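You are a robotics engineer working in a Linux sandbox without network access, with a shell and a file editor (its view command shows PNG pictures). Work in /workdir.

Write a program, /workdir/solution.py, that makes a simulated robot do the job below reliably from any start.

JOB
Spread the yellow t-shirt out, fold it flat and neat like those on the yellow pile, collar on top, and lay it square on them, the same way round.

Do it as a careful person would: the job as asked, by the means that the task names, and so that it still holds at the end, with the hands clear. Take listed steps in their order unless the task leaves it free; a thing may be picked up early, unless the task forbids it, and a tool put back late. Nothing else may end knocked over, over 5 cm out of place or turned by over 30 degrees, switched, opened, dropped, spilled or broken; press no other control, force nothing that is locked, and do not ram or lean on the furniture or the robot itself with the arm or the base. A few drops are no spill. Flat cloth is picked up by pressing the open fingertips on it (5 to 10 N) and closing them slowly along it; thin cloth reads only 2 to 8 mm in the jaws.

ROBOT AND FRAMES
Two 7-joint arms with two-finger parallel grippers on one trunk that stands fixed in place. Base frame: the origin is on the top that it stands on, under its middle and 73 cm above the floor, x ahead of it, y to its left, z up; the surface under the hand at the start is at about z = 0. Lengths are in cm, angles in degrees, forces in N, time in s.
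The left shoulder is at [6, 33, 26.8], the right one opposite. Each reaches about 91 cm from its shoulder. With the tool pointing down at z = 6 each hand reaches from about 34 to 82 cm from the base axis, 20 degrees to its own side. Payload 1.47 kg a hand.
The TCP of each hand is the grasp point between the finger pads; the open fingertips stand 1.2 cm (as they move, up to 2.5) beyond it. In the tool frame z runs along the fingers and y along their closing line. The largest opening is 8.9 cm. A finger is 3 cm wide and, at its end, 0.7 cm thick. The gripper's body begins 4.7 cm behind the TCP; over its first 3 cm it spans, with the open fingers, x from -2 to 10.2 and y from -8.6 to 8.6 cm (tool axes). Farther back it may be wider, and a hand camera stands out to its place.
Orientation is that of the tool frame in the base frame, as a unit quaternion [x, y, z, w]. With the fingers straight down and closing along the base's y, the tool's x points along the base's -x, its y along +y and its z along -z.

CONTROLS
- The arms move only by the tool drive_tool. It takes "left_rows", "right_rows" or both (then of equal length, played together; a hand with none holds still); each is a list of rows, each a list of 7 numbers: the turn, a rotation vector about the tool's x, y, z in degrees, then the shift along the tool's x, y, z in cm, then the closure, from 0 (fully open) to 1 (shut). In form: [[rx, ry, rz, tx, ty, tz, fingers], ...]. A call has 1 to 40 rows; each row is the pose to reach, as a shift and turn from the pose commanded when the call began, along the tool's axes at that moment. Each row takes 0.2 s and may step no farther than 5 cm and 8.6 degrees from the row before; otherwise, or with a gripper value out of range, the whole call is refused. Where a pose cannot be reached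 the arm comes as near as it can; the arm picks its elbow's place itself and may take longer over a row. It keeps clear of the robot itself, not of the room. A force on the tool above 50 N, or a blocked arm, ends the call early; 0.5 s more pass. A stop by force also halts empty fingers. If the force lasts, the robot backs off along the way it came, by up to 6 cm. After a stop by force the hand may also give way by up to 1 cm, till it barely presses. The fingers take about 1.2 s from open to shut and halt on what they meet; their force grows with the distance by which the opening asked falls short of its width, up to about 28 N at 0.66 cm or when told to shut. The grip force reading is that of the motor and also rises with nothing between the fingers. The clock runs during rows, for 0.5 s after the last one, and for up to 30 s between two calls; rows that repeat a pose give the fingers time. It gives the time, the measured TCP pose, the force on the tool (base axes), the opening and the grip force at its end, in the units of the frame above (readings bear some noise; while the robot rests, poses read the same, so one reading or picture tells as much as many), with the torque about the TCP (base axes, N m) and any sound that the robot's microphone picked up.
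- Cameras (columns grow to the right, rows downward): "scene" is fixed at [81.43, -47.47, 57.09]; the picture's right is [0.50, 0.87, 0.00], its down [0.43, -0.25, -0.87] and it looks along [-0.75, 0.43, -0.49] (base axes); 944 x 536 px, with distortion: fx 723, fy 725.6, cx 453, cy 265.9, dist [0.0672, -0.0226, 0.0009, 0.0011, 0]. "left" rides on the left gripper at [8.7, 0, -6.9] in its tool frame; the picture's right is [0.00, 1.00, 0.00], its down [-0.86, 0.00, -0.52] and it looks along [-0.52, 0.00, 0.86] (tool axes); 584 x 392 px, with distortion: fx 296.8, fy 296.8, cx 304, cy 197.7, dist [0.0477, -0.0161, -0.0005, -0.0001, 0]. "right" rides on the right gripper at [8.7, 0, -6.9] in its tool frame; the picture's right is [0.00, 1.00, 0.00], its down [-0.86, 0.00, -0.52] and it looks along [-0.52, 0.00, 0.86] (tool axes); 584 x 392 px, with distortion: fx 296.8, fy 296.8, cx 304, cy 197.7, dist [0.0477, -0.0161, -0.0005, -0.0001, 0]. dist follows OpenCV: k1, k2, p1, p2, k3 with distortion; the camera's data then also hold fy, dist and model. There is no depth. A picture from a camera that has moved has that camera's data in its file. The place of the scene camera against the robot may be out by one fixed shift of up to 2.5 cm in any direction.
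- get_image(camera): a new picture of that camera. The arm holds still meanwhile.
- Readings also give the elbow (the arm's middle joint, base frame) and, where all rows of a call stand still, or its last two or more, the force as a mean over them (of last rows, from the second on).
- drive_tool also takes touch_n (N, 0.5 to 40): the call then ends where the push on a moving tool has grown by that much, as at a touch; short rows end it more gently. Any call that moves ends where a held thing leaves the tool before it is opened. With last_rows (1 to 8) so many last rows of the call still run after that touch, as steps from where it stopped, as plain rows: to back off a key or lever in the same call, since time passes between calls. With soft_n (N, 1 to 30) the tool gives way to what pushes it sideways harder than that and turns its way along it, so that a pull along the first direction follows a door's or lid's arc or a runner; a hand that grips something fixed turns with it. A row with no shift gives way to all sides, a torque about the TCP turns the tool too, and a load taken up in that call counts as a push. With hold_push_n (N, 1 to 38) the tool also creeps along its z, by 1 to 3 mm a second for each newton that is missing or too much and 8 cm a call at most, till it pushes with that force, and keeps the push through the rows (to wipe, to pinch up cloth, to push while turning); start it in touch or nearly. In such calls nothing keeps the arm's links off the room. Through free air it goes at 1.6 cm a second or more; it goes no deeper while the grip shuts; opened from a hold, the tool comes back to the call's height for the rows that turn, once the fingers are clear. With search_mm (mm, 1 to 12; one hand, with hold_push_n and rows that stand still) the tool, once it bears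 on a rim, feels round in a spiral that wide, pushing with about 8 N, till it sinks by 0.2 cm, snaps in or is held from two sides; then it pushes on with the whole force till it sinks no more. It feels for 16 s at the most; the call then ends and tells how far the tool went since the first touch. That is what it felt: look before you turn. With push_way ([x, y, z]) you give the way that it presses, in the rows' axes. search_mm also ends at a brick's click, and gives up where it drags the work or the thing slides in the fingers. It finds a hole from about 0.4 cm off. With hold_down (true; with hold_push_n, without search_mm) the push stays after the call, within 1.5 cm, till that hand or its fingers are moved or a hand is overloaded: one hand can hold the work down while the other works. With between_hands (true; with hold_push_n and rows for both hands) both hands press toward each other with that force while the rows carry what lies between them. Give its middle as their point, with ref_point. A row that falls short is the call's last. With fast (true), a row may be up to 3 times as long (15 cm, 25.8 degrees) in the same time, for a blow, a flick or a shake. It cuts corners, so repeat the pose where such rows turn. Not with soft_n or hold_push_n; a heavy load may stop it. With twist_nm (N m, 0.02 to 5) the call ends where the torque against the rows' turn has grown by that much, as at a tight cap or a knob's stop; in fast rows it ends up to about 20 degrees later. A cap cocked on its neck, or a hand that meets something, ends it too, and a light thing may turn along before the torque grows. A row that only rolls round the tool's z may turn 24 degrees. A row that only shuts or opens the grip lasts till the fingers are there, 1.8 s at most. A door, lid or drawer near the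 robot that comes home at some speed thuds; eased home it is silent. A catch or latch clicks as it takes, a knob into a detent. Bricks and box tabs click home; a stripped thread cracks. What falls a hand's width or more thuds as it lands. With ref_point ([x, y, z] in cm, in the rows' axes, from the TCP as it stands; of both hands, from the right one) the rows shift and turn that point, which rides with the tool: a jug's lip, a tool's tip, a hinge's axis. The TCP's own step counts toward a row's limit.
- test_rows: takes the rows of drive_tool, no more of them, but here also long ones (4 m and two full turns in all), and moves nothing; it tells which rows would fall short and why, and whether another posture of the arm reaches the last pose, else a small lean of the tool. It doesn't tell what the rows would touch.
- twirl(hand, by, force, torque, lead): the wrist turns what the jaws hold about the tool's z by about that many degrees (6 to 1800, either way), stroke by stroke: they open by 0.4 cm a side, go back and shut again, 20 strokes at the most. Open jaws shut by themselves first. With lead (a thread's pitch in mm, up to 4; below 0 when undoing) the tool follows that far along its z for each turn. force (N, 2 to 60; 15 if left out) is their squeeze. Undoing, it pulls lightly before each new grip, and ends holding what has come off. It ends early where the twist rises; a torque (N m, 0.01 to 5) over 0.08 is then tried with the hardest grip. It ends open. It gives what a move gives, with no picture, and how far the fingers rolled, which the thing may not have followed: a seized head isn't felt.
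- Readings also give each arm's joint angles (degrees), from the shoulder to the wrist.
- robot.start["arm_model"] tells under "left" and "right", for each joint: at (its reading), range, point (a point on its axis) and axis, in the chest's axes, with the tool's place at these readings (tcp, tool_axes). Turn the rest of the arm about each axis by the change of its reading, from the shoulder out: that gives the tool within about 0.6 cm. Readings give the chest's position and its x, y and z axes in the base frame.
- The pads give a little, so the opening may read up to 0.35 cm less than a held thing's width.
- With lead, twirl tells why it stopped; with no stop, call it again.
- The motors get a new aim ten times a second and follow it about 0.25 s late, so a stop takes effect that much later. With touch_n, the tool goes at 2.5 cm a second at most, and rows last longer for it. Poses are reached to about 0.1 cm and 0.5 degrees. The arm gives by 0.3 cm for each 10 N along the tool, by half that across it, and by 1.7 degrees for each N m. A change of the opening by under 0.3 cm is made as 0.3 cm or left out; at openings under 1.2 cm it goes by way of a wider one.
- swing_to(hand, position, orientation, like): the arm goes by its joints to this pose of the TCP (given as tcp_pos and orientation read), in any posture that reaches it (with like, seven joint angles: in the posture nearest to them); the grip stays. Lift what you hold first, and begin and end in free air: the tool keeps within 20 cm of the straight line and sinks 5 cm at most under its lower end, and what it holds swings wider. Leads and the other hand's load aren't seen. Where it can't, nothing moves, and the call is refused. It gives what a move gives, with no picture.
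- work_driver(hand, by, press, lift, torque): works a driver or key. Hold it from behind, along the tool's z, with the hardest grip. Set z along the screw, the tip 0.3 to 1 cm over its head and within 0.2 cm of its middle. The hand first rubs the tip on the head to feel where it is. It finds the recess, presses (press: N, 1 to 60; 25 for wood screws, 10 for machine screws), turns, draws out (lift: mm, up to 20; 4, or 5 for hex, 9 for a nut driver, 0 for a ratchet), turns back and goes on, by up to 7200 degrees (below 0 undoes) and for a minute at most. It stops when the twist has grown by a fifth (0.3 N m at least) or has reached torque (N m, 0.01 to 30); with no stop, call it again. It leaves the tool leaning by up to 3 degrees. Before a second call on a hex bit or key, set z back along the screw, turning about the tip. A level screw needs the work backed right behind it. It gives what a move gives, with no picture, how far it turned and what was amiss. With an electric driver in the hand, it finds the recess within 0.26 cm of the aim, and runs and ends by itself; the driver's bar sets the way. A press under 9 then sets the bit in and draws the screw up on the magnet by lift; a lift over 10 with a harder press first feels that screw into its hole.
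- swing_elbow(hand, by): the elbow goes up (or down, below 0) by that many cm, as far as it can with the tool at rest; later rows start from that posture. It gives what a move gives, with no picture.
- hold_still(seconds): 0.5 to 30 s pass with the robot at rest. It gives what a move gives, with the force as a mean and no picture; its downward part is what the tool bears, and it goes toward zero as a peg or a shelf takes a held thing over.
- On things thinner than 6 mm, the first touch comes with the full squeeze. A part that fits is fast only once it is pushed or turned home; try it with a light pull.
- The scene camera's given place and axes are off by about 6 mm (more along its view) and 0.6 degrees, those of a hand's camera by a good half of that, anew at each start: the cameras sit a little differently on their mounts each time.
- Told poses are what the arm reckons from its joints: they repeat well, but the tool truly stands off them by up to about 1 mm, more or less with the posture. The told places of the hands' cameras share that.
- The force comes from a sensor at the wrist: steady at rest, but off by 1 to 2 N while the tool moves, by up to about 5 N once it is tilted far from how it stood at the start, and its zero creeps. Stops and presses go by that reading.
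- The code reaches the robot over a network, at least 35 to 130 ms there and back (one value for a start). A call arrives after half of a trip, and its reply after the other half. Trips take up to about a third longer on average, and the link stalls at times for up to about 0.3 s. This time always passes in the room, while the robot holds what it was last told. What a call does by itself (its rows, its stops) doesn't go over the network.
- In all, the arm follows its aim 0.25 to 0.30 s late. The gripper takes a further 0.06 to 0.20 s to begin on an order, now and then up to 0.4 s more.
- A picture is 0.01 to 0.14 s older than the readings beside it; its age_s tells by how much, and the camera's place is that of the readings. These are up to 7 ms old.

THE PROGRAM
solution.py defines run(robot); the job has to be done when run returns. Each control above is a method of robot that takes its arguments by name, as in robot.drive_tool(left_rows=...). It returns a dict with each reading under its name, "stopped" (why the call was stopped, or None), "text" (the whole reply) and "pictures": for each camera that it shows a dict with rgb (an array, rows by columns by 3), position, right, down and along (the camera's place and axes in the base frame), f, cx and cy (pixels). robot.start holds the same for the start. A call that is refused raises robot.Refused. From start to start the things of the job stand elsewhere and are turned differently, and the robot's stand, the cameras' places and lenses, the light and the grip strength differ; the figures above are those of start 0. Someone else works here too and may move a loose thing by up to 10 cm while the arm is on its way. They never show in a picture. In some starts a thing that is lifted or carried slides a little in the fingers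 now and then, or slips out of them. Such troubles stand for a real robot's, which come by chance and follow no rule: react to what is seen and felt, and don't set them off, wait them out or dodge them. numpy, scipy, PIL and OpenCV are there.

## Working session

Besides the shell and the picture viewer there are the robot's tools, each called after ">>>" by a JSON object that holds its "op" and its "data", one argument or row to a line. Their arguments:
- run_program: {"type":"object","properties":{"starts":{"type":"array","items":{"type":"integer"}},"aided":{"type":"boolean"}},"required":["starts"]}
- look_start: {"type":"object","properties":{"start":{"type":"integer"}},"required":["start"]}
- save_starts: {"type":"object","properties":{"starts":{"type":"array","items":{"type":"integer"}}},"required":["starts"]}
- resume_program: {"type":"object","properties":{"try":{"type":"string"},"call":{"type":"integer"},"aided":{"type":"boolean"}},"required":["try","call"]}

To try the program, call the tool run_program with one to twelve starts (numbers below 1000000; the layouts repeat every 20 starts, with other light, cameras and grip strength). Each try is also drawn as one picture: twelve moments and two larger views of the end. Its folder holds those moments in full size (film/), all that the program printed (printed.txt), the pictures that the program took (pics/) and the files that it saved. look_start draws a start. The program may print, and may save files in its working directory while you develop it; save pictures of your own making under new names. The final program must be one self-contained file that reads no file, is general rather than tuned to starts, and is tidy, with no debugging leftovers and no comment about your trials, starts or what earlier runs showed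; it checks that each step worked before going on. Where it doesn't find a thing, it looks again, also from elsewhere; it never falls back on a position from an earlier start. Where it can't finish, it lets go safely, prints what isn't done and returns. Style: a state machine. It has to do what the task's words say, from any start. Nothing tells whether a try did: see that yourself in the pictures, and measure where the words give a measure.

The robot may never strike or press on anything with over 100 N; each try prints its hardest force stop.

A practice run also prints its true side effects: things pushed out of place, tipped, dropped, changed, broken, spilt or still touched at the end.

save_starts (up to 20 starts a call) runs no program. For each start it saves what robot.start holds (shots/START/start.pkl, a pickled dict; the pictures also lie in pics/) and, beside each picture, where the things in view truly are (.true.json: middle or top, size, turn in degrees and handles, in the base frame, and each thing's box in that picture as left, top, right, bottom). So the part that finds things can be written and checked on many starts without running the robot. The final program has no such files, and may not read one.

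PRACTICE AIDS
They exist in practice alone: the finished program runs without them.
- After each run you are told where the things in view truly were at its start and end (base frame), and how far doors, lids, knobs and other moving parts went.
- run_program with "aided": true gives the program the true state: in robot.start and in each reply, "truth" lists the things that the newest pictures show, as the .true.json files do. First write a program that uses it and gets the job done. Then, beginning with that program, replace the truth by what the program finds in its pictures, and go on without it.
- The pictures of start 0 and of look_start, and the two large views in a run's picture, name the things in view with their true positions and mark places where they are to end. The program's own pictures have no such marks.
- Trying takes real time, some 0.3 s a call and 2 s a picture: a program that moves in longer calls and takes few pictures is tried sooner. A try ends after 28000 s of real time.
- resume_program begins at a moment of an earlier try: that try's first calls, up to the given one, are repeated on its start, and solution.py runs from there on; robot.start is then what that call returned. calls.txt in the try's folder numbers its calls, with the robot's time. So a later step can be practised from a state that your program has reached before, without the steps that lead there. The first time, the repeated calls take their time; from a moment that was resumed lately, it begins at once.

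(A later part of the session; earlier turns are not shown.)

```bash
cd /workdir; cat src/a_head.py src/d_move.py src/f_cloth.py
```

```text
import cv2
import numpy as np
from scipy import ndimage, optimize
from scipy.spatial.transform import Rotation

HANDS = ("left", "right")
OTHER = {"left": "right", "right": "left"}
SIDE = {"left": 1.0, "right": -1.0}
FULL_WIDTH = 8.87


class Trouble(Exception):
    """A step did not work out; the state machine recovers from it."""


def unit(v):
    v = np.asarray(v, float)
    return v / max(np.linalg.norm(v), 1e-9)


def heading(v):
    return float(np.degrees(np.arctan2(v[1], v[0])))


def direction(degrees):
    return np.array([np.cos(np.radians(degrees)), np.sin(np.radians(degrees))])


def left_of(v):
    return np.array([-v[1], v[0]])


def near_angle(angle, reference, period=360.0):
    return reference + (angle - reference + period / 2) % period - period / 2


def tip_depth(width):
    """How far the fingertips stand beyond the TCP at an opening."""
    return float(np.sqrt(5.5 ** 2 - (width / 2 - 0.89) ** 2) - 3.0)


# ---------------------------------------------------------------- moving

def pose(xy, z, yaw, width, lean=(0.0, 0.0)):
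    """TCP place, heading of the camera side, the way the fingers tip (degrees) and the opening."""
    return np.array([xy[0], xy[1], z, yaw, lean[0], lean[1], width], float)


def tip_pose(xy, z, yaw, width, lean=(0.0, 0.0)):
    """The pose that puts the middle between the fingertips at a place."""
    p = pose(xy, z, yaw, width, lean)
    p[:3] -= attitude(p).apply([0, 0, tip_depth(width)])
    return p


def changed(old, xy=None, z=None, width=None):
    new = np.array(old, float)
    for index, value in ((slice(0, 2), xy), (2, z), (6, width)):
        if value is not None:
            new[index] = value
    return new


def attitude(p):
    return (Rotation.from_rotvec([p[5], -p[4], 0.0], degrees=True)
            * Rotation.from_euler("xz", [180.0, p[3]], degrees=True))


class Chain:
    """An arm's joints: where they put its links, and the posture for a pose."""

    LINK_RADII = (6.5, 6.5, 6.0, 5.0, 5.0, 4.5)
    HAND_BALLS = np.array([[8, 0, -7, 4.5], [0, 5, -5.5, 3.5], [0, -5, -5.5, 3.5], [0, 0, 0, 3.0]])

    def __init__(self, model, chest):
        self.rest, self.axis, self.limits, self.tool = (np.array(model[key], float) for key in ("at", "axis", "range", "tool_axes"))
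        self.points = np.vstack([model["point"], model["tcp"]]) + chest
        self.points[4] -= self.axis[4] * (self.axis[4] @ (self.points[4] - self.points[3]))
        self.shoulder = self.points[1]
        self.sign = np.sign(self.axis[0, 2])

    def place(self, joints):
        """The points of the joints and the TCP, and the tool's axes as rows."""
        points, tool = self.points.copy(), self.tool
        spins = Rotation.from_rotvec(self.axis * (joints - self.rest)[:, None], degrees=True).as_matrix()
        for k in range(6, -1, -1):
            points[k + 1:] = points[k] + (points[k + 1:] - points[k]) @ spins[k].T
            tool = tool @ spins[k].T
        return points, tool

    def balls(self, joints):
        """Balls, as rows of x, y, z and radius, that cover the arm."""
        points, tool = self.place(joints)
        ends = [*points[1:7], points[7] - 5 * tool[2]]
        links = [np.c_[np.linspace(a, b, 7), np.full(7, r)] for a, b, r in zip(ends, ends[1:], self.LINK_RADII)]
        return np.vstack([*links, np.c_[points[7] + self.HAND_BALLS[:, :3] @ tool, self.HAND_BALLS[:, 3]]])

    def posture(self, goal):
        """Joint angles that reach a pose with the elbow up and a little outward."""
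        wanted = attitude(goal).as_matrix().T

        def error(joints):
            points, tool = self.place(joints)
            return np.r_[points[7] - goal[:3], 15 * (tool - wanted).ravel(), (joints[2] - 12) / 30]

        azimuth = heading(goal[:2] - self.shoulder[:2])
        low, high = self.limits.T + [[4], [-4]]
        guess = np.clip([self.sign * azimuth, 0, 12, 110, 0, 70, self.sign * (azimuth - goal[3])], low, high)
        return optimize.least_squares(error, guess, bounds=(low, high), x_scale=30, max_nfev=25).x


class Arms:
    """Both arms, moved through poses in the base frame."""

    def __init__(self, robot):
        self.robot = robot
        self.state = robot.start
        self.chain = {h: Chain(robot.start["arm_model"][h], robot.start["chest position"]) for h in HANDS}
        self.shoulder = {h: self.chain[h].shoulder[:2] for h in HANDS}
        self.asked_width = {h: FULL_WIDTH if self.width(h) > 1.5 else 0.0 for h in HANDS}

    def joints(self, hand):
        return np.array(self.state[hand + "_joint angles"], float)

    def width(self, hand):
        return self.state[hand + "_grip_width"]

    def force(self, hand):
        return np.array(self.state[hand + "_ft_force"], float)

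    def azimuth(self, hand, xy):
        return heading(np.asarray(xy)[:2] - self.shoulder[hand])

    def radius(self, hand, xy):
        return float(np.linalg.norm(np.asarray(xy)[:2] - self.shoulder[hand]))

    def now(self, hand):
        place = self.state[hand + "_tcp_pos"]
        axes = Rotation.from_quat(self.state[hand + "_orientation"])
        along = axes.apply([0, 0, 1])
        lean = unit(along[:2]) * np.degrees(np.arccos(np.clip(-along[2], -1, 1)))
        upright = Rotation.from_rotvec([-lean[1], lean[0], 0.0], degrees=True) * axes
        twist = -self.chain[hand].sign * self.joints(hand)[6]
        yaw = near_angle(heading(upright.apply([1, 0, 0])), self.azimuth(hand, place) + twist)
        return pose(place, place[2], yaw, self.asked_width[hand], lean)

    def wrist_span(self, hand, p):
        """How far a pose puts the wrist from the shoulder."""
        along = attitude(p).apply([0, 0, 1])
        offset = p[:3] - 24.7 * along - self.chain[hand].shoulder
        return float(np.hypot(np.linalg.norm(np.cross(offset, along)) - 7.6, offset @ along))

    def reach(self, hand, xy, z, yaw, width=0.0, lean=(0.0, 0.0)):
        """Puts the fingertips at a place, with them tipped outward or inward as far as the arm asks for."""
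        outward = direction(self.azimuth(hand, xy)) * (1 if self.radius(hand, xy) > 40 else -1)
        for extra in range(0, 80, 2):
            p = tip_pose(xy, z, yaw, width, lean + extra * outward)
            if 15.0 < self.wrist_span(hand, p) < 62.5:
                break
        return p

    def overlook(self, hand, xy, height, yaw=0.0):
        """The pose that puts the hand's camera that high over a place, looking straight down."""
        ahead = direction(yaw)
        return pose(np.asarray(xy) - 3.9 * ahead, height - 10.4, yaw, FULL_WIDTH, 31.0 * ahead)

    def gap(self, postures):
        """The room between the two arms at these joint angles."""
        a, b = (self.chain[h].balls(postures[h]) for h in HANDS)
        return float((np.linalg.norm(a[:, None, :3] - b[:, :3], axis=-1) - a[:, 3:] - b[:, 3]).min())

    def gap_at(self, poses):
        return self.gap({h: self.chain[h].posture(p) for h, p in poses.items()})

    def order(self, goals):
        """Groups of hands to move one after the other, so that the arms keep best clear of each other."""
        ways = {h: [self.joints(h)] + [self.chain[h].posture(p) if h in goals else self.joints(h)
                                       for p in np.linspace(self.now(h), goals.get(h, self.now(h)), 5)[1:]] for h in HANDS}
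        gaps = np.array([[self.gap({"left": a, "right": b}) for b in ways["right"]] for a in ways["left"]])
        plans = [(min(gaps.diagonal()) + 3, [HANDS]), (min(*gaps[:, 0], *gaps[-1]), [["left"], ["right"]]),
                 (min(*gaps[0], *gaps[:, -1]), [["right"], ["left"]])]
        return max(plans, key=lambda plan: min(plan[0], 12))[1]

    def ease(self, hand):
        """Brings an arm into its easiest posture for the pose that it has."""
        now = self.now(hand)
        posture = self.chain[hand].posture(now)
        if (np.abs(posture - self.joints(hand))[[2, 4]].max() > 20
                and self.gap({hand: posture, OTHER[hand]: self.joints(OTHER[hand])}) > 3):
            try:
                self.state = self.robot.swing_to(hand=hand, position=now[:3].tolist(),
                                                 orientation=attitude(now).as_quat().tolist(), like=posture.tolist())
            except self.robot.Refused:
                pass

    def move(self, paths, step=4.8, turn=8.2, **options):
        """Drives the hands together through their lists of poses; a number in a list is a pause in rows."""
        paths = {h: path if isinstance(path, list) else [path] for h, path in paths.items()}
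        at = {h: self.now(h) for h in paths}
        rows = {h: [] for h in paths}
        for index in range(max(map(len, paths.values()))):
            count, goal = 1, {}
            for h, path in paths.items():
                entry = path[index] if index < len(path) else 1
                goal[h] = at[h] if np.isscalar(entry) else entry
                change = goal[h] - at[h]
                count = max(count, entry if np.isscalar(entry) else 1,
                            int(np.ceil(np.linalg.norm(change[:3]) / step)),
                            int(np.ceil(self._turn_between(at[h], goal[h]) / turn)))
            for h in paths:
                rows[h] += [at[h] + (goal[h] - at[h]) * (k + 1) / count for k in range(count)]
            at = goal
        return self.play(rows, **options)

    @staticmethod
    def _turn_between(a, b):
        steps = [attitude(a + (b - a) * u) for u in np.linspace(0, 1, 7)]
        return 6 * max(np.degrees((p.inv() * q).magnitude()) for p, q in zip(steps, steps[1:]))

    def play(self, rows, **options):
        total = len(next(iter(rows.values())))
        for first in range(0, total, 40):
            call = {}
            for h, poses in rows.items():
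                start = self.now(h)
                back = attitude(start).inv()
                call[h + "_rows"] = [[*(back * attitude(p)).as_rotvec(degrees=True).tolist(),
                                      *back.apply(p[:3] - start[:3]).tolist(),
                                      float(np.clip(1 - p[6] / FULL_WIDTH, 0, 1))]
                                     for p in poses[first:first + 40]]
            self.state = self.robot.drive_tool(**call, **options)
            for h, poses in rows.items():
                self.asked_width[h] = poses[first:first + 40][-1][6]
            if self.state["stopped"]:
                return False
        return all(np.linalg.norm(self.now(h)[:3] - poses[-1][:3]) < 2.5 for h, poses in rows.items())

    def view(self, hand):
        return View(self.robot.get_image(camera=hand)["pictures"][hand], self.width(hand))


# ---------------------------------------------------------------- handling cloth

QUICK = dict(step=11.0, turn=21.0, fast=True)
HOVER = 15.0
TIP_WIDTH = 4.0
GAP = 0.4


class Hands(Arms):
    """The arms' ways with cloth."""

    def go(self, paths, **options):
        if not self.move(paths, **options):
            raise Trouble("a move was cut short: " + str(self.state["stopped"] or "out of reach"))

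    def follow(self, stations, **options):
        """Takes both hands through a list of stations: poses for both, or pauses in rows."""
        self.go({h: [s if np.isscalar(s) else s[h] for s in stations] for h in HANDS}, **options)

    def travel(self, goals):
        """Lifts the empty hands and takes them to poses in free air, each arm in its easiest posture."""
        low = {h: self.raised(h) for h in goals if self.now(h)[2] < HOVER - 4}
        if low:
            self.move(low)
        groups = [{h: goals[h] for h in group if h in goals} for group in self.order(goals)]
        if not all([self.move(group, **QUICK) for group in groups if group]):
            for hand in goals:
                self.ease(hand)
                self.move({hand: goals[hand]})
            self.go(goals)
        for hand in goals:
            self.ease(hand)

    def survey_pose(self, hand, shift=(0, 0)):
        return self.overlook(hand, np.add((35, 24) if hand == "left" else (31, -8), shift), 66 - shift[0])

    def waiting_pose(self, hand):
        return self.reach(hand, (36, 52 * SIDE[hand]), 36, 20 * SIDE[hand], FULL_WIDTH)

    def raised(self, hand, z=HOVER):
        now = self.now(hand)
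        return changed(now, z=max(z, now[2]))

    def pair(self, frame, a, half_span, z, lean=0.0, width=0.0):
        """The hands back to back on either side of a frame's axis, the fingers tipped against it."""
        return {h: self.reach(h, frame.at([a, half_span * SIDE[h]]), z, frame.angle + 90 * SIDE[h], width,
                              -lean * frame.axes[0]) for h in HANDS}

    def sideways(self, hand):
        """The yaw along the base's y that is nearest to the hand's own."""
        return 90.0 if self.now(hand)[3] > 0 else -90.0

    def camera_side(self, hand, stations):
        """The half turns to add to the headings at these (place, heading) stations, to spare the wrist."""
        def strain(offset):
            twists = [angle + offset - self.azimuth(hand, xy) for xy, angle in stations]
            return max(10 * (abs(t) - 140) for t in twists + [140]) + np.mean(np.abs(np.subtract(twists, 55 * SIDE[hand])))
        return min((-360, -180, 0, 180, 360), key=strain)

    def holds(self, hand):
        return self.asked_width[hand] == 0 and self.width(hand) > 0.08

    def check_hold(self, hands=HANDS):
        for hand in hands:
            if not self.holds(hand):
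                raise Trouble(f"the {hand} hand holds no cloth")

    def press(self, down, force=7.5):
        """Sets the fingertips down at these poses, with about that force."""
        self.go({h: changed(p, z=p[2] + 3.5) for h, p in down.items()})
        rest = {h: self.force(h)[2] for h in down}
        self.go({h: [changed(p, z=p[2] + 1.2), p, 1] for h, p in down.items()})
        for _ in range(3):
            error = {h: self.force(h)[2] - rest[h] - force for h in down}
            if max(map(abs, error.values())) < 4.0:
                break
            self.go({h: [changed(self.now(h), z=self.now(h)[2] + np.clip(e / 25, -0.35, 0.6)), 1]
                     for h, e in error.items()})

    def shut(self, sweeps):
        """Shuts the hands while each moves by its sweep."""
        now = {h: self.now(h) for h in sweeps}
        shares = (0.25, 0.5, 0.7, 1.0) if np.any(list(sweeps.values())) else ()
        if shares:
            self.go({h: [changed(p, xy=p[:2] + u * sweeps[h], width=max(p[6] * (1 - u), 1.3)) for u in shares]
                     for h, p in now.items()})
        self.go({h: changed(self.now(h), width=0.0) for h in sweeps})

    def _pinch(self, down, inward, sweep=0.0, least=0.08):
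        """Pinches at these poses; a hand that catches too little tries again farther in. Returns how far."""
        self.travel({h: self.reach(h, p[:2], HOVER - 2, p[3], p[6], p[4:6]) for h, p in down.items()})
        deeper = {h: 0.0 for h in down}
        for attempt in range(3):
            empty = [h for h in down if attempt == 0 or self.width(h) < least]
            if not empty:
                break
            if attempt:
                self.go({h: changed(self.now(h), width=down[h][6]) for h in empty})
                self.go({h: [changed(self.now(h), z=down[h][2] + 4), changed(down[h], z=down[h][2] + 4)] for h in empty})
                deeper.update({h: 0.8 * attempt for h in empty})
            self.press({h: changed(down[h], xy=down[h][:2] + deeper[h] * inward[h]) for h in empty})
            self.shut({h: sweep * inward[h] for h in empty})
        self.check_hold(down)
        return deeper

    def pinch_pose(self, hand, xy, z, yaw, width, lean=(0.0, 0.0)):
        """Both fingertips on the table; at the end of the arm's reach the hand tips about its closing line."""
        away = direction(yaw) * np.sign(direction(yaw) @ (xy - self.shoulder[hand]))
        for extra in range(0, 15, 2):
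            p = tip_pose(xy, z + 1.5 * np.sin(np.radians(extra)), yaw, width, lean + extra * away)
            if self.wrist_span(hand, p) < 63.5:
                break
        return p

    def pinch_tips(self, tips):
        """Pinches across a tip of the cloth, given for each hand as (place, outward heading, yaw)."""
        self._pinch({h: self.pinch_pose(h, xy, 0.05, yaw, TIP_WIDTH) for h, (xy, _, yaw) in tips.items()},
                    {h: -direction(out) for h, (_, out, _) in tips.items()})

    def pinch_edges(self, edges, layers, width, **options):
        """Gathers an edge of the cloth, given for each hand as (place, outward heading, yaw), between the pads.

        The outer finger stands on the table and the inner one on the cloth. Returns the length gathered.
        """
        tilt = 1.5 + 1.2 * layers
        z = (width / 2 + 0.7) * np.sin(np.radians(tilt)) - 0.1 - 0.03 * layers
        down = {h: self.pinch_pose(h, xy + (GAP - width / 2) * direction(out), z, yaw, width, -tilt * direction(out))
                for h, (xy, out, yaw) in edges.items()}
        deeper = self._pinch(down, {h: -direction(out) for h, (_, out, _) in edges.items()}, **options)
        return {h: width - GAP + deeper[h] for h in edges}

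    def pinch_top(self, hand, xy, z):
        """Pinches whatever cloth lies uppermost at a place, no lower than a height."""
        above = self.reach(hand, xy, z + 10, self.azimuth(hand, xy) + 55 * SIDE[hand], 6.0)
        self.travel({hand: above})
        self.move({hand: changed(above, z=above[2] - 10)}, step=0.5, touch_n=6.0)
        self.shut({hand: np.zeros(2)})
        self.check_hold([hand])

    def tip(self, hand):
        now = self.now(hand)
        return now[:3] + attitude(now).apply([0, 0, tip_depth(now[6])])

    def span(self):
        return float(np.linalg.norm(self.tip("left") - self.tip("right")))

    def stretch(self, most):
        """Draws the hands apart till the cloth is taut, and returns the span that leaves it just slack."""
        if most - self.span() < 1.0:
            return most
        left, right = self.now("left"), self.now("right")
        shift = unit(left[:2] - right[:2]) * (most - self.span()) / 2
        free = self.move({"left": changed(left, xy=left[:2] + shift), "right": changed(right, xy=right[:2] - shift)},
                         step=0.4, touch_n=3.5)
        self.check_hold()
        return self.span() - (0.0 if free else 0.8)

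    def let_go(self, hands):
        opened = {h: changed(self.now(h), width=TIP_WIDTH) for h in hands}
        self.go(opened)
        self.go({h: changed(p, z=max(p[2] + 6, HOVER)) for h, p in opened.items()})

    def brush_off(self, way, z, length=4.5):
        """Opens both hands and brushes the edge that they held outward along a heading, at a height."""
        tips, yaws = {h: self.tip(h) for h in HANDS}, {h: self.now(h)[3] for h in HANDS}
        self.go({h: changed(self.now(h), z=self.now(h)[2] + 0.3, width=3.0) for h in HANDS})
        self.follow([{h: self.reach(h, tips[h][:2] + along * direction(way), height, yaws[h], 3.0) for h in HANDS}
                     for along, height in ((0.5, z + 0.2), (length, z), (length + 0.7, z + 2.5))], step=2.0)
        self.go({h: self.reach(h, tips[h][:2] + length * direction(way), max(HOVER - 2, z + 8), yaws[h], 3.0) for h in HANDS})

    def fold(self, edges, targets, way, layers, width, height, lean):
        """Takes an edge of the cloth over, along a heading, so that it comes to lie at the targets."""
        along = direction(way)
        yaws = {h: near_angle(way + 90, 90 * SIDE[h], 180) for h in HANDS}
        if np.linalg.norm(edges["left"] - edges["right"]) > 26:
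            yaws = {h: yaw + self.camera_side(h, [(edges[h], yaw), (targets[h], yaw)]) for h, yaw in yaws.items()}
        bite = self.pinch_edges({h: (edges[h], way + 180, yaws[h]) for h in HANDS}, layers, width)
        starts = {h: self.tip(h)[:2] for h in HANDS}
        shifts = {h: targets[h] - bite[h] * along - starts[h] for h in HANDS}
        self.follow([{h: self.reach(h, starts[h] + shifts[h] * (1 - np.cos(np.pi * u)) / 2,
                                    0.36 * np.linalg.norm(shifts[h]) * np.sin(np.pi * u) + (height + 0.6) * u,
                                    yaws[h], 0.0, -along * lean * max(0, 2 * u - 1)) for h in HANDS}
                     for u in np.linspace(0, 1, 11)[1:]] + [1], step=3.2)
        self.check_hold()
        self.brush_off(way, height)

    def drag(self, paths, z, step):
        """Slides cloth with the shut fingertips, along each hand's list of (place, yaw)."""
        self.travel({h: self.reach(h, path[0][0], HOVER - 2, path[0][1]) for h, path in paths.items()})
        poses = {h: [self.reach(h, xy, z, yaw) for xy, yaw in path] for h, path in paths.items()}
        self.go({h: [changed(p[0], z=p[0][2] + 1.0), p[0]] for h, p in poses.items()})
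        self.move({h: [2, *p[1:], 1] for h, p in poses.items()}, step=step, hold_push_n=3.0)
        self.go({h: self.raised(h) for h in paths})

    def pat(self, hand, spots, z, yaw):
        """Presses lightly, spot by spot, on folded cloth that rests at a height; leaves out spots beyond reach."""
        for xy in spots:
            above = self.reach(hand, xy, z + 6.5, yaw, 2.5)
            if self.move({hand: [self.raised(hand, above[2]), above, changed(above, z=above[2] - 3.5)]}):
                self.move({hand: changed(above, z=above[2] - 5.7)}, step=1.2, touch_n=5.0)
        self.go({hand: self.raised(hand, z + 14)})
```

```bash
cd /workdir; sed -n 1,300p src/g_job.py
```

```text
# ---------------------------------------------------------------- the job

TIME_LIMIT = 1400.0
TIME_TO_START_OVER = 600.0
NEAREST, FARTHEST = 21.5, 71.0
TIP_INSET = 2.2
EDGE_WIDTH = 3.4
EDGE_BITE = EDGE_WIDTH - GAP
HEM_GRIP = HEM + [1.9, 0.0]
SLEEVE_GRIP = SLEEVE - [0.5, 0.4]
EDGE_LENGTH = 32.5
SLEEVE_RISE = 5.0
HALF_SPAN = 7.0
BRUSH_HEIGHT = 2.2
PAT_SPOTS = np.array([[8.3, -5.5], [0, -6.3], [-8.5, -6], [-8.5, 0], [-8.5, 6], [0, 6.3], [8.3, 5.5]])


class Job:
    """The state machine: each state is a method that returns the next one."""

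    def __init__(self, robot):
        self.robot = robot
        self.hands = Hands(robot)
        self.table = Table([*self.hands.shoulder.values(), (0, 0)])
        self.shape = self.holder = self.held_edge = None
        self.last_grips, self.progress = [], []
        self.openness, self.face_up = 0.0, False
        self.trails = self.tip_lays = self.strokes = self.drags = self.setbacks = 0
        self.resume = self.inspect_spread
        self.undone = "the t-shirt is not spread out"

    def run(self):
        state = self.inspect_spread
        while state is not None and self.setbacks < 12 and self.time_left() > 0:
            try:
                state = state()
            except (Trouble, self.robot.Refused) as trouble:
                print("Setback:", trouble)
                self.setbacks += 1
                state = self.recover
        if state is not None:
            self.give_up()
        print("Done: the folded t-shirt lies on the pile." if self.undone is None else "Not done: " + self.undone + ".")

    def time_left(self):
        return TIME_LIMIT - self.hands.state["clock"]

    def survey(self):
        """Pictures of the table from above; after a look that showed too little, from another place."""
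        shift = [(0, 0), (6, 4), (4, -5)][self.table.failed_looks % 3]
        self.hands.travel({h: self.hands.survey_pose(h, shift) for h in HANDS})
        return [self.hands.view(h) for h in HANDS]

    def look(self):
        views = self.survey()
        self.table.see(views)
        return views

    def within_reach(self, hand, xy):
        radius = np.linalg.norm(xy - self.hands.shoulder[hand], axis=-1)
        return (radius > NEAREST) & (radius < FARTHEST)

    def just_held(self, xy):
        return any(np.linalg.norm(xy - grip) < 7 for grip in self.last_grips)

    # ------------------------------------------------------------ spreading

    def inspect_spread(self):
        self.undone = "the t-shirt is not spread out"
        self.look()
        table = self.table
        if table.shirt is None:
            return self.inspect_spread if table.failed_looks % 3 else self.clear_pile
        self.openness = area(table.shirt) / SHIRT_AREA
        if self.openness < 0.38:
            return self.draw_out
        self.shape = Fit(table.shirt, SHIRT)
        self.face_up = table.map.print_on(table.shirt) is not None
        if self.openness > 0.86 and self.strokes < 2 and self.hem_stroke():
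            return self.smooth_hem
        self.strokes = 0
        self.progress.append(self.openness)
        if not self.face_up and self.lies_flat() and self.lies_foldable():
            return self.fold_sides
        return self.draw_out if self.stalled() else self.take_edge

    def stalled(self):
        """Whether laying the t-shirt out again and again opens it no further."""
        earlier, recent = self.progress[:-3], self.progress[-3:]
        return len(earlier) >= 9 or max(recent) < min(0.9, max(earlier, default=0.0) + 0.03)

    def draw_out(self):
        """Takes the t-shirt by its sharpest tip, leaving out those that were just held."""
        hands, table = self.hands, self.table
        self.trails = 0
        for hand in HANDS:
            for tip, _ in tips_of(table.shirt):
                if self.within_reach(hand, tip) and table.can_pinch(tip) and not self.just_held(tip):
                    self.last_grips = [tip]
                    hands.travel({OTHER[hand]: hands.waiting_pose(OTHER[hand])})
                    self.pinch_tip(hand, table.shirt, tip)
                    return self.trail_out
        return self.take_middle

    def take_middle(self):
        """Takes the t-shirt where it is thickest, when none of its tips can be had."""
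        hands, shirt = self.hands, self.table.shirt
        place = GRID[shirt][np.argmax(depth_inside(shirt)[shirt])]
        self.holder = min(HANDS, key=lambda h: abs(hands.radius(h, place) - 45))
        hands.travel({OTHER[self.holder]: hands.waiting_pose(OTHER[self.holder])})
        hands.pinch_top(self.holder, place, -0.3)
        return self.trail_out

    def clear_pile(self):
        """Takes up a t-shirt that lies amiss on the pile."""
        hands, pile = self.hands, self.table.pile
        self.trails = 0
        self.holder = "left" if self.within_reach("left", pile.origin) else "right"
        hands.travel({OTHER[self.holder]: hands.waiting_pose(OTHER[self.holder])})
        hands.pinch_top(self.holder, pile.origin, PILE_TOP)
        return self.trail_out

    def pinch_tip(self, hand, mask, tip):
        out = near_angle(pointing(mask, tip), 90 * SIDE[hand])
        spot = tip - TIP_INSET * direction(out)
        yaw = out + self.hands.camera_side(hand, [(spot, out), ((30, 20 * SIDE[hand]), 90 * SIDE[hand])])
        self.hands.pinch_tips({hand: (spot, out, yaw)})
        self.holder = hand

    def trail_out(self):
        """Trails the cloth over the table and takes its tail with the other hand, till two far corners are held."""
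        hands, hand = self.hands, self.holder
        self.undone = "the t-shirt is not spread out"
        self.tip_lays, self.progress, self.resume = 0, [], self.inspect_spread
        end = self.trail(hand)
        mask, tail = self.find_tail(OTHER[hand], end)
        self.trails += 1
        long = np.linalg.norm(tail - end) > (37 if self.trails < 2 else 27)
        if not long:
            hands.let_go([hand])
            hands.travel({hand: hands.waiting_pose(hand)})
            if self.trails > 3:
                raise Trouble("the t-shirt does not trail out")
        self.pinch_tip(OTHER[hand], mask, tail)
        return self.lay_diagonal if long else self.trail_out

    def trail(self, hand):
        """Lifts the cloth clear of the table and lays it down behind the hand, toward that hand's side."""
        hands, table, side = self.hands, self.table, SIDE[hand]
        x = table.far_edge - 13
        ys = side * np.arange(0, 38)
        free = np.cumprod(sample(table.room_to_things, np.c_[np.full(len(ys), x), ys]) > 9)
        end = np.array([x, ys[np.argmax(free * np.abs(ys))]])
        start = (min(x - 3, 50), np.clip(end[1] - 52 * side, -17, 17))
        yaw = hands.sideways(hand)
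        high = hands.raised(hand, 36 if sample(table.room_to_pile, hands.tip(hand)[:2]) < 2 else HOVER)
        hands.go({hand: [high, hands.reach(hand, start, 54, yaw - 60 * side), 2, hands.reach(hand, end, 8, yaw - 10 * side)]})
        hands.check_hold([hand])
        return end

    def find_tail(self, hand, end):
        hands, table, side = self.hands, self.table, SIDE[hand]
        hands.travel({hand: hands.overlook(hand, end + [-17, 44 * side], 48)})
        seen = Map([hands.view(hand)], 0.5)
        mask = table.cloth_near(seen, end + [-4, 25 * side], table.room_to_pile < 1.5)
        if mask is None or not (mask & seen.yellow).any():
            raise Trouble("the trailed t-shirt is not in view")
        rim = outline(mask & grow(seen.yellow, 1.0))
        worth = np.linalg.norm(rim - end, axis=1) * self.within_reach(hand, rim) * table.can_pinch(rim)
        if not worth.any():
            raise Trouble("the tail of the t-shirt is out of reach")
        return mask, rim[np.argmax(worth)]

    def lay_diagonal(self):
        """Stretches the two held corners apart and lays what hangs between them down, with its free corners in front."""
        hands, table = self.hands, self.table
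        yaws = {h: hands.sideways(h) for h in HANDS}

        def line(frame, span, z):
            return {h: hands.reach(h, frame.at([0, SIDE[h] * span / 2]), z, yaws[h] + frame.angle) for h in HANDS}

        middle = (hands.now("left")[1] + hands.now("right")[1]) / 2
        hands.follow([{h: hands.raised(h, 10) for h in HANDS},
                      line(Frame((table.far_edge - 36, np.clip(middle, -8, 4)), 0), hands.span() - 2, 42), 1])
        span = hands.stretch(54)
        box = cover_points(mirrored([[7, 0], [7, span / 2 + 3], [-12, span / 2 + 1], [-29, 10], [-29, 0]]))
        goal = table.best_place(lambda at, angle: np.minimum(table.room(at(box), -3, 0).min(1), 3) - 0.02 * abs(angle)
                                + 0.02 * at([0, 0])[:, 0, 0] - 0.03 * np.abs(at([0, 0])[:, 0, 1] + 5), range(-10, 11, 5))
        start = Frame((max(goal.origin[0] - 40, 25), np.clip(goal.origin[1], -6, 3)), 0)
        hands.follow([line(start, span, 33), 1, line(goal, span, 3.2)])
        hands.check_hold()
        self.last_grips = [hands.tip(h)[:2] for h in HANDS]
        hands.let_go(HANDS)
        return self.inspect_spread

    def take_tips(self):
        """Takes two tips that lie as far apart as the corners of a side; tips that were just held are second choice."""
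        hands, table = self.hands, self.table
        place = self.work_place()
        goals = self.side_goals(Frame(place.origin + [1, 2], place.angle))
        tips = [(xy, bluntness + 0.3 * self.just_held(xy))
                for xy, bluntness in tips_of(table.shirt) if bluntness < 0.41 and table.can_pinch(xy)]
        pairs = [(abs(np.linalg.norm(a - b) - EDGE_LENGTH) + 12 * (cost_a + cost_b) + abs(a[0] - b[0]) / 10, a, b)
                 for a, cost_a in tips for b, cost_b in tips
                 if abs(np.linalg.norm(a - b) - EDGE_LENGTH) < 7 and a[1] > b[1] - 5]
        for _, left, right in sorted(pairs, key=lambda pair: pair[0]) if self.tip_lays < 2 else []:
            line = heading(goals["left"] - goals["right"])
            turn = line - near_angle(heading(left - right), 90)
            finals = {"left": line, "right": line - 180}
            outs = {h: near_angle(pointing(table.shirt, xy), finals[h] - turn) for h, xy in zip(HANDS, (left, right))}
            spots = {h: xy - TIP_INSET * direction(outs[h]) for h, xy in zip(HANDS, (left, right))}
            offsets = self.wrists(spots, outs, goals, finals)
            if offsets:
                self.tip_lays += 1
                hands.pinch_tips({h: (spots[h], outs[h], outs[h] + offsets[h]) for h in HANDS})
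                self.held_edge = goals, {h: finals[h] + offsets[h] for h in HANDS}, 30.5
                return self.lay_out
        return self.draw_out

    def wrists(self, spots, yaws, goals, final_yaws):
        """The half turns to add to each hand's yaw to take two spots to their goals; None if they cannot be taken."""
        hands = self.hands
        if not all(self.within_reach(h, spots[h]) for h in HANDS):
            return None
        offsets = {h: hands.camera_side(h, [(spots[h], yaws[h]), (goals[h], final_yaws[h])]) for h in HANDS}
        gap = hands.gap_at({h: tip_pose(spots[h], 0, yaws[h] + offsets[h], TIP_WIDTH) for h in HANDS})
        return offsets if gap > 1.0 else None

    def work_place(self):
        """Where the t-shirt is folded: collar to the left, in free room, with all four corners within reach."""
        table, rim, shoulder = self.table, cover_points(SHIRT), self.hands.shoulder

        def worth(at, angle):
            near_hem = np.linalg.norm(at(HEM_GRIP - [0, 1.3])[:, 0] - shoulder["right"], axis=-1)
            far_sleeve = np.linalg.norm(at((SLEEVE_GRIP - [0, 1.3]) * [1, -1])[:, 0] - shoulder["left"], axis=-1)
            margins = [table.room(at(rim), -1.5, 0.5).min(1), near_hem - NEAREST, FARTHEST - 1 - far_sleeve,
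                       at(SLEEVE)[:, 0, 0] - 9]
            return np.minimum(np.min(margins, axis=0), 4.0) - 0.03 * abs(angle - 95) - 0.02 * at([0, 0])[:, 0, 0]
        return table.best_place(worth, range(83, 116, 4))

    @staticmethod
    def side_goals(place):
        return {"left": place.at(SLEEVE_GRIP - [0, EDGE_BITE]), "right": place.at(HEM_GRIP - [0, EDGE_BITE])}

    def side_grips(self, side):
        """The places on the edge, at the sleeve and at the hem, where a side of the spread t-shirt is taken."""
        shape, flip = self.shape, np.array([1, side])
        sleeve = shape.local(shape.corner(SLEEVE * flip, 82 * side)) + [-0.5, -5 * side]
        hem = shape.local(shape.corner(HEM * flip, 135 * side)) + [1.9, -5 * side]
        grips = {}
        for hand, inside in (("left", sleeve), ("right", hem)):
            edge = shape.edge(shape.at(inside), shape.angle + 90 * side)
            overhang = np.clip(1.2 - sample(self.table.room_to_edge, edge), 0.0, 1.0)
            grips[hand] = edge - 2.0 * overhang * side * shape.axes[1]
        return grips

    def hem_grips(self):
        shape = self.shape
        edges = [shape.edge(shape.at(shape.local(shape.corner(HEM * [1, side], 135 * side)) + [5, -1.9 * side]),
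                            shape.angle + 180) for side in (1, -1)]
        return [dict(zip(HANDS, edges)), dict(zip(HANDS, edges[::-1]))]

    def can_take(self, grips, out):
        spots = {h: xy - 1.3 * direction(out) for h, xy in grips.items()}
        return (abs(near_angle(heading(grips["left"] - grips["right"]) - 90, 0)) < 112
                and all(self.within_reach(h, xy) and self.table.fingers_fit(xy, out) for h, xy in spots.items()))

    def lies_foldable(self):
        return (abs(self.shape.angle - 95) < 30
                and all(self.can_take(self.side_grips(side), self.shape.angle + 90 * side) for side in (1, -1)))

    def misses(self, side):
        """How far a side's sleeve tip and hem corner lie from where a flat t-shirt has them."""
        shape, flip = self.shape, np.array([1, side])
        return np.array([np.linalg.norm(shape.corner(ab * flip, out * side) - shape.at(ab * flip))
                         for ab, out in ((SLEEVE, 82), (HEM, 135))])

    def lies_flat(self):
        """Whether sleeves, hem corners and collar lie open; a curl that outlasts many lays is put up with."""
        shape = self.shape
        slack = max(1.0, np.count_nonzero(np.greater(self.progress[:-1], 0.88)) / 4)
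        return self.openness > 0.92 and all(np.all(self.misses(side) < slack * np.array([5.0, 2.2]))
                                            and sample(shape.depth, shape.at(COLLAR * [1, side])) > -2.5 for side in (1, -1))

    def lies_free(self, side):
        """Whether a side shows whole in the silhouette, however the rest lies."""
        return self.shape.side_share[side] > 0.5 and np.all(self.misses(side) < [5.0, 6.0])

    def side_cost(self, side):
        """Laid out from side 1 the t-shirt keeps its face, from side -1 it turns over; from the same grips it keeps its curls."""
        flaw = np.clip(max(self.misses(side) / [5.0, 3.5]), 0.6, 3.0)
        return 1.8 * flaw + (self.face_up == (side == 1)) + 1.7 * sum(map(self.just_held, self.side_grips(side).values()))

    def edge_choices(self):
        """The edges to lay the t-shirt out from, the best first, as (grips, heading, goals, final heading)."""
        shape, place = self.shape, self.work_place()
        goals = self.side_goals(place)
        choices = [(self.side_grips(side), shape.angle + 90 * side, goals, place.angle + 90)
                   for side in sorted((1, -1), key=self.side_cost) if self.openness > 0.72 or self.lies_free(side)]
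        if self.openness > 0.72:
```

```bash
cd /workdir; sed -n 300,580p src/g_job.py
```

```text
        if self.openness > 0.72:
            across = Frame((goals["left"] + goals["right"]) / 2 + [0, 3], 15)
            choices += [(grips, shape.angle + 180, {h: across.at([0, 14.2 * SIDE[h]]) for h in HANDS}, 195.0)
                        for grips in self.hem_grips()]
        return choices

    def take_edge(self):
        """Takes the edge from which laying out anew brings the t-shirt nearest to lying face down, collar left."""
        hands = self.hands
        for grips, out, goals, final_out in self.edge_choices():
            line = goals["left"] - goals["right"]
            turn = near_angle(heading(line), 90) - near_angle(heading(grips["left"] - grips["right"]), 90)
            final = near_angle(final_out, out + turn, 180) + 90
            offsets = self.can_take(grips, out) and self.wrists(
                {h: grips[h] - 1.3 * direction(out) for h in HANDS}, dict.fromkeys(HANDS, out + 90), goals,
                dict.fromkeys(HANDS, final))
            if offsets:
                self.last_grips = list(grips.values())
                hands.pinch_edges({h: (grips[h], out, out + 90 + offsets[h]) for h in HANDS}, 2, EDGE_WIDTH)
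                self.held_edge = goals, {h: final + offsets[h] for h in HANDS}, float(np.linalg.norm(line))
                return self.lay_out
        return self.take_tips

    def lay_out(self):
        """Lets the t-shirt hang from the held edge and draws it onto the table, toward the robot."""
        hands = self.hands
        goals, yaws, most = self.held_edge
        line = Frame((goals["left"] + goals["right"]) / 2, heading(goals["left"] - goals["right"]) - 90)
        way = Frame(line.origin, line.angle - np.degrees(np.arctan(SLEEVE_RISE / most)))

        def edge(ahead, z, span):
            level = np.sqrt(span ** 2 - SLEEVE_RISE ** 2)
            return {h: hands.reach(h, way.at([ahead, SIDE[h] * level / 2]), z + SIDE[h] * SLEEVE_RISE / 2, yaws[h])
                    for h in HANDS}

        hands.follow([{h: hands.raised(h, 9) for h in HANDS}, edge(28, 49, min(hands.span() - 0.5, most)), 1])
        hands.check_hold()
        span = hands.stretch(most)
        down = {h: hands.reach(h, line.at([0, SIDE[h] * span / 2]), 1.6, yaws[h]) for h in HANDS}
        hands.follow([edge(47, 45.5, span), 4, edge(8.5, 6.5, span), down], step=4.2)
        hands.check_hold()
        self.last_grips = [hands.tip(h)[:2] for h in HANDS]
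        hands.brush_off(line.angle + 165, 0.8, 3.5)
        return self.inspect_spread

    def hem_stroke(self):
        """The hand and the way that draw a hem corner out to its place; None if no corner lies short of it."""
        shape = self.shape
        side = max((1, -1), key=lambda s: self.misses(s)[1])
        out = direction(shape.angle + 135 * side)
        corner, goal = shape.corner(HEM * [1, side], 135 * side), shape.at(HEM * [1, side])
        way = np.array([corner - 3.0 * out, goal - 2.0 * out])
        if np.linalg.norm(goal - corner) < 2.2 or (goal - corner) @ out < 1.0 or not self.table.can_pinch(way).all():
            return None
        return next(((hand, way) for hand in HANDS[::-1] if self.within_reach(hand, way).all()), None)

    def smooth_hem(self):
        """Strokes a pleat or a skew out of the hem."""
        hands = self.hands
        hand, way = self.hem_stroke()
        self.strokes += 1
        yaw = heading(way[1] - way[0]) + 90
        yaw += hands.camera_side(hand, [(way[0], yaw)])
        hands.drag({hand: [(xy, yaw) for xy in way]}, 0.3, 1.0)
        return self.inspect_spread

    # ------------------------------------------------------------ folding

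    def fold_axis(self):
        """The frame that runs from the middle of the hem to the collar, allowing for the first flap's pull."""
        hem = np.mean([self.side_grips(side)["right"] for side in (1, -1)], axis=0)
        neck = self.shape.at(NECK + [0, np.clip(self.shape.neck_offset(), -2.0, 2.5) - 0.5])
        return Frame((hem + neck) / 2, heading(neck - hem))

    def fold_sides(self):
        """Folds each side, with its sleeve, onto the back."""
        axis = self.fold_axis()
        self.undone = "the t-shirt is not folded"
        for side, height in ((-1, 0.9), (1, 1.1)):
            edges, targets = self.side_grips(side), {}
            for hand, nominal, crease in (("left", SLEEVE_GRIP, 8.6), ("right", HEM_GRIP, 8.3)):
                a, b = axis.local(edges[hand])
                targets[hand] = axis.at([a, side * (2 * crease - (abs(b) + nominal[1]) / 2)])
            self.hands.fold(edges, targets, self.shape.angle - 90 * side, 2, EDGE_WIDTH, height, 12.0)
        self.drags, self.resume = 0, self.inspect_strip
        return self.inspect_strip

    def inspect_strip(self):
        self.look()
        if self.table.shirt is None:
            raise Trouble("the t-shirt is not in view")
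        self.shape = strip = Fit(self.table.shirt, STRIP, self.shape.angle + np.arange(-24, 25, 4))
        widths = strip.centre_between_sides([14, 4, -8, -18])
        if (widths.min() < 14.5 or widths.max() > 21 or strip.excess(2.4) > 5 or strip.lack(3.0) > 10
                or abs(strip.neck_offset()) > 2.5):
            print("Setback: the sides are not folded evenly")
            return self.draw_out
        if abs(near_angle(strip.angle - 175, 0)) < 22 and self.can_take(self.shoulder_grips(), strip.angle):
            return self.fold_in_half
        if self.drags >= 3:
            print("Setback: the t-shirt does not turn")
            return self.draw_out
        return self.turn_strip

    def strip_place(self):
        """Where the strip is folded in half: its collar toward the robot, in free room and within reach."""
        table, rim = self.table, cover_points(STRIP)

        def worth(at, angle):
            margins = [np.linalg.norm(at([19, -HALF_SPAN * SIDE[h]])[:, 0] - self.hands.shoulder[h], axis=-1) - NEAREST - 1
                       for h in HANDS] + [table.room(at(rim), 1, 0).min(1)]
            return (np.minimum(np.min(margins, axis=0), 3) - 0.03 * abs(angle - 172)
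                    - 0.1 * np.linalg.norm(at([0, 0])[:, 0] - [40, -5], axis=-1))
        return table.best_place(worth, range(164, 185, 4))

    def turn_strip(self):
        """Slides the strip round till its collar points at the robot."""
        hands, strip, goal = self.hands, self.shape, self.strip_place()
        turn = near_angle(goal.angle - strip.angle, 0)
        shares = np.linspace(0, 1, 5 + int(abs(turn) / 4))
        frames = [Frame(strip.origin + (goal.origin - strip.origin) * u, strip.angle + turn * u) for u in shares]
        paths = {}
        for hand, a in (("left", 14.0), ("right", -15.0)):
            site = [a, 6.5 * np.sign(strip.local(frames[1].at([a, 0]))[1])]
            path = [(frame.at(site), strip.angle + turn * u) for frame, u in zip(frames, shares)]
            offset = hands.camera_side(hand, [path[0], path[-1]])
            paths[hand] = [(xy, yaw + offset) for xy, yaw in path]
        hands.drag(paths, 0.45, 2.0)
        self.drags += 1
        self.shape = goal
        return self.inspect_strip

    def shoulder_grips(self):
        strip = self.shape
        return {h: strip.edge(strip.at([10, -HALF_SPAN * SIDE[h]]), strip.angle) for h in HANDS}

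    def fold_in_half(self):
        """Takes the shoulders over onto the hem."""
        strip = self.shape
        hem = np.median([strip.local(strip.edge(strip.at([-10, b]), strip.angle + 180))[0] for b in (-7, -5, 0, 5, 7)])
        targets = {h: strip.at([hem + 1.5, -HALF_SPAN * SIDE[h]]) for h in HANDS}
        self.hands.fold(self.shoulder_grips(), targets, strip.angle + 180, 4, 4.2, BRUSH_HEIGHT, 25.0)
        self.undone = "the folded t-shirt is not on the pile"
        self.drags, self.resume = 0, self.inspect_packet
        return self.inspect_packet

    # ------------------------------------------------------------ stacking

    def inspect_packet(self):
        views = self.look()
        table = self.table
        if table.shirt is None:
            raise Trouble("the t-shirt is not in view")
        self.shape = packet = table.fit_packet(Map(views, 1.2), table.shirt)
        if packet is not None:
            packet.centre_between_sides([-7, -2, 3, 6])
            if self.drags < 3 and not all(self.hands.radius(h, xy) < FARTHEST - 1 and sample(table.room_to_edge, xy) > 2.0
                                          for h, xy in self.collar_grips().items()):
                return self.draw_near
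        if packet is None or packet.excess(2.0) > 4 or packet.lack(2.5) > 5:
            print("Setback: the t-shirt is not folded neatly")
            return self.draw_out
        return self.stack

    def collar_grips(self):
        packet = self.shape
        return {h: packet.edge(packet.at([0, (HALF_SPAN - 0.2) * SIDE[h]]), packet.angle) for h in HANDS}

    def draw_near(self):
        """Slides the folded t-shirt back from the table's edge and the end of the arms' reach."""
        packet = self.shape
        self.drags += 1
        self.hands.drag({h: [(packet.at([a, (HALF_SPAN - 0.2) * SIDE[h]]), packet.angle + 90 * SIDE[h]) for a in (-5, -11)]
                         for h in HANDS}, 1.0, 1.0)
        return self.inspect_packet

    def stack(self):
        """Lifts the folded t-shirt by all layers of its collar end and lays it on the pile, fold first."""
        hands, packet, pile = self.hands, self.shape, self.table.pile
        half, edges = HALF_SPAN - 0.2, self.collar_grips()
        bite = hands.pinch_edges({h: (edges[h] + 0.2 * packet.axes[0], packet.angle, packet.angle + 90 * SIDE[h])
                                  for h in HANDS}, 8, 4.5, sweep=1.5, least=0.4)
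        held = np.mean([packet.local(edges[h])[0] - bite[h] for h in HANDS]) + 1.0
        hands.follow([hands.pair(packet, a, half, z, 10) for a, z in ((held, 6), (-3, 16), (-7, 25))], step=2.5)
        hands.check_hold()
        half = HALF_SPAN
        hands.follow([hands.pair(pile, -7, half, 26, 30), hands.pair(pile, -9, half, 24, 35), 3], step=2.5)
        hands.check_hold()
        hands.follow([hands.pair(pile, a, half, PILE_TOP + z, lean)
                      for a, z, lean in ((-9, 17.5, 35), (-1, 10.5, 35), (held, 2.6, 30))] + [1], step=1.6)
        self.undone, self.resume = "the t-shirt does not lie square on the pile", self.inspect_pile
        hands.brush_off(pile.angle, PILE_TOP + 3.2)
        return self.pat_flat

    def pat_flat(self):
        """Presses the folds of the t-shirt on the pile."""
        hands, pile = self.hands, self.table.pile
        spots = pile.at(PAT_SPOTS)
        hand = "left" if min(hands.radius("left", xy) for xy in spots) > 13.5 else "right"
        hands.travel({OTHER[hand]: hands.waiting_pose(OTHER[hand]),
                      hand: hands.reach(hand, spots[0], PILE_TOP + 12, pile.angle, 2.5)})
        hands.pat(hand, spots, PILE_TOP, pile.angle)
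        return self.inspect_pile

    def inspect_pile(self):
        """Looks from straight above the pile and, if something seems amiss, again from elsewhere."""
        hands, table, pile = self.hands, self.table, self.table.pile
        hands.travel({"right": hands.waiting_pose("right"),
                      "left": hands.overlook("left", (max(pile.origin[0], 32), pile.origin[1]), 62)})
        views = [hands.view("left")]
        if table.cloth_near(Map(views, 0.5), pile.origin, (table.room_to_pile < 6.5) | (table.room_to_things < 2)) is not None:
            raise Trouble("the t-shirt lies beside the pile")
        if self.lies_square(views) or self.lies_square(self.survey()):
            self.undone = None
            return None
        print("Setback:", self.undone)
        return self.clear_pile if self.time_left() > TIME_TO_START_OVER else None

    def lies_square(self, views):
        """Whether the top of the pile shows a folded t-shirt, print up, on the pile's edges and with nothing sticking out."""
        pile = self.table.pile
        seen, box = Map(views, PILE_TOP + 1.5), paint(pile.at(PILE_BOX))
        seen.solid &= grow(seen.yellow | paint(pile.at(PACKET)), 0.25)
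        self.shape = top = self.table.fit_packet(seen, grow(box, 5.0))
        if top is None:
            return False
        top.centre_between_sides([-7, -2, 3, 6])
        allowed = grow(box, 2.0) & (grow(paint(top.at(PACKET_BOX)), 1.6) | grow(pile.mask, 0.5))
        return (np.linalg.norm(top.origin - pile.origin) < 1.8 and abs(near_angle(top.angle - pile.angle, 0)) < 9
                and area(top.mask & ~allowed) < 1)

    # ------------------------------------------------------------ setbacks

    def put_down(self):
        """Opens the hands, but for one that alone bears the t-shirt aloft; returns that one.

        Cloth that hangs from both hands is first lowered onto the middle of the table.
        """
        hands = self.hands
        bearing = [h for h in HANDS if hands.holds(h) and hands.now(h)[2] > 12]
        if len(bearing) == 2:
            shift = np.array([38, -8]) - (hands.tip("left") + hands.tip("right"))[:2] / 2
            hands.move({h: [hands.reach(h, hands.tip(h)[:2] + shift + [ahead, 0], z, hands.now(h)[3])
                            for ahead, z in ((8, max(hands.tip(h)[2], 25)), (0, 5))] for h in HANDS})
            bearing = []
        hands.move({h: changed(hands.now(h), width=FULL_WIDTH if bearing else TIP_WIDTH) for h in HANDS if h not in bearing})
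        return bearing[0] if bearing else None

    def recover(self):
        """Looks again at the stage that was reached; after a second setback there, starts over."""
        hands = self.hands
        state, self.resume = self.resume, self.inspect_spread
        self.holder = self.put_down()
        if self.holder is None:
            return state
        other = OTHER[self.holder]
        hands.move({other: hands.waiting_pose(other)}, step=2.0, touch_n=15.0)
        hands.travel({other: hands.waiting_pose(other)})
        self.trails = 0
        return self.trail_out

    def give_up(self):
        """Lays down what is still held and takes the hands clear."""
        hands = self.hands
        try:
            hand = self.put_down()
            if hand is not None:
                hands.move({OTHER[hand]: hands.waiting_pose(OTHER[hand])})
                hands.move({hand: [hands.reach(hand, (42, -8), z, hands.now(hand)[3]) for z in (50, 8)]})
                hands.let_go([hand])
            hands.travel({h: hands.survey_pose(h) for h in HANDS})
        except (Trouble, self.robot.Refused) as trouble:
            print("Setback:", trouble)


def run(robot):
    Job(robot).run()
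```

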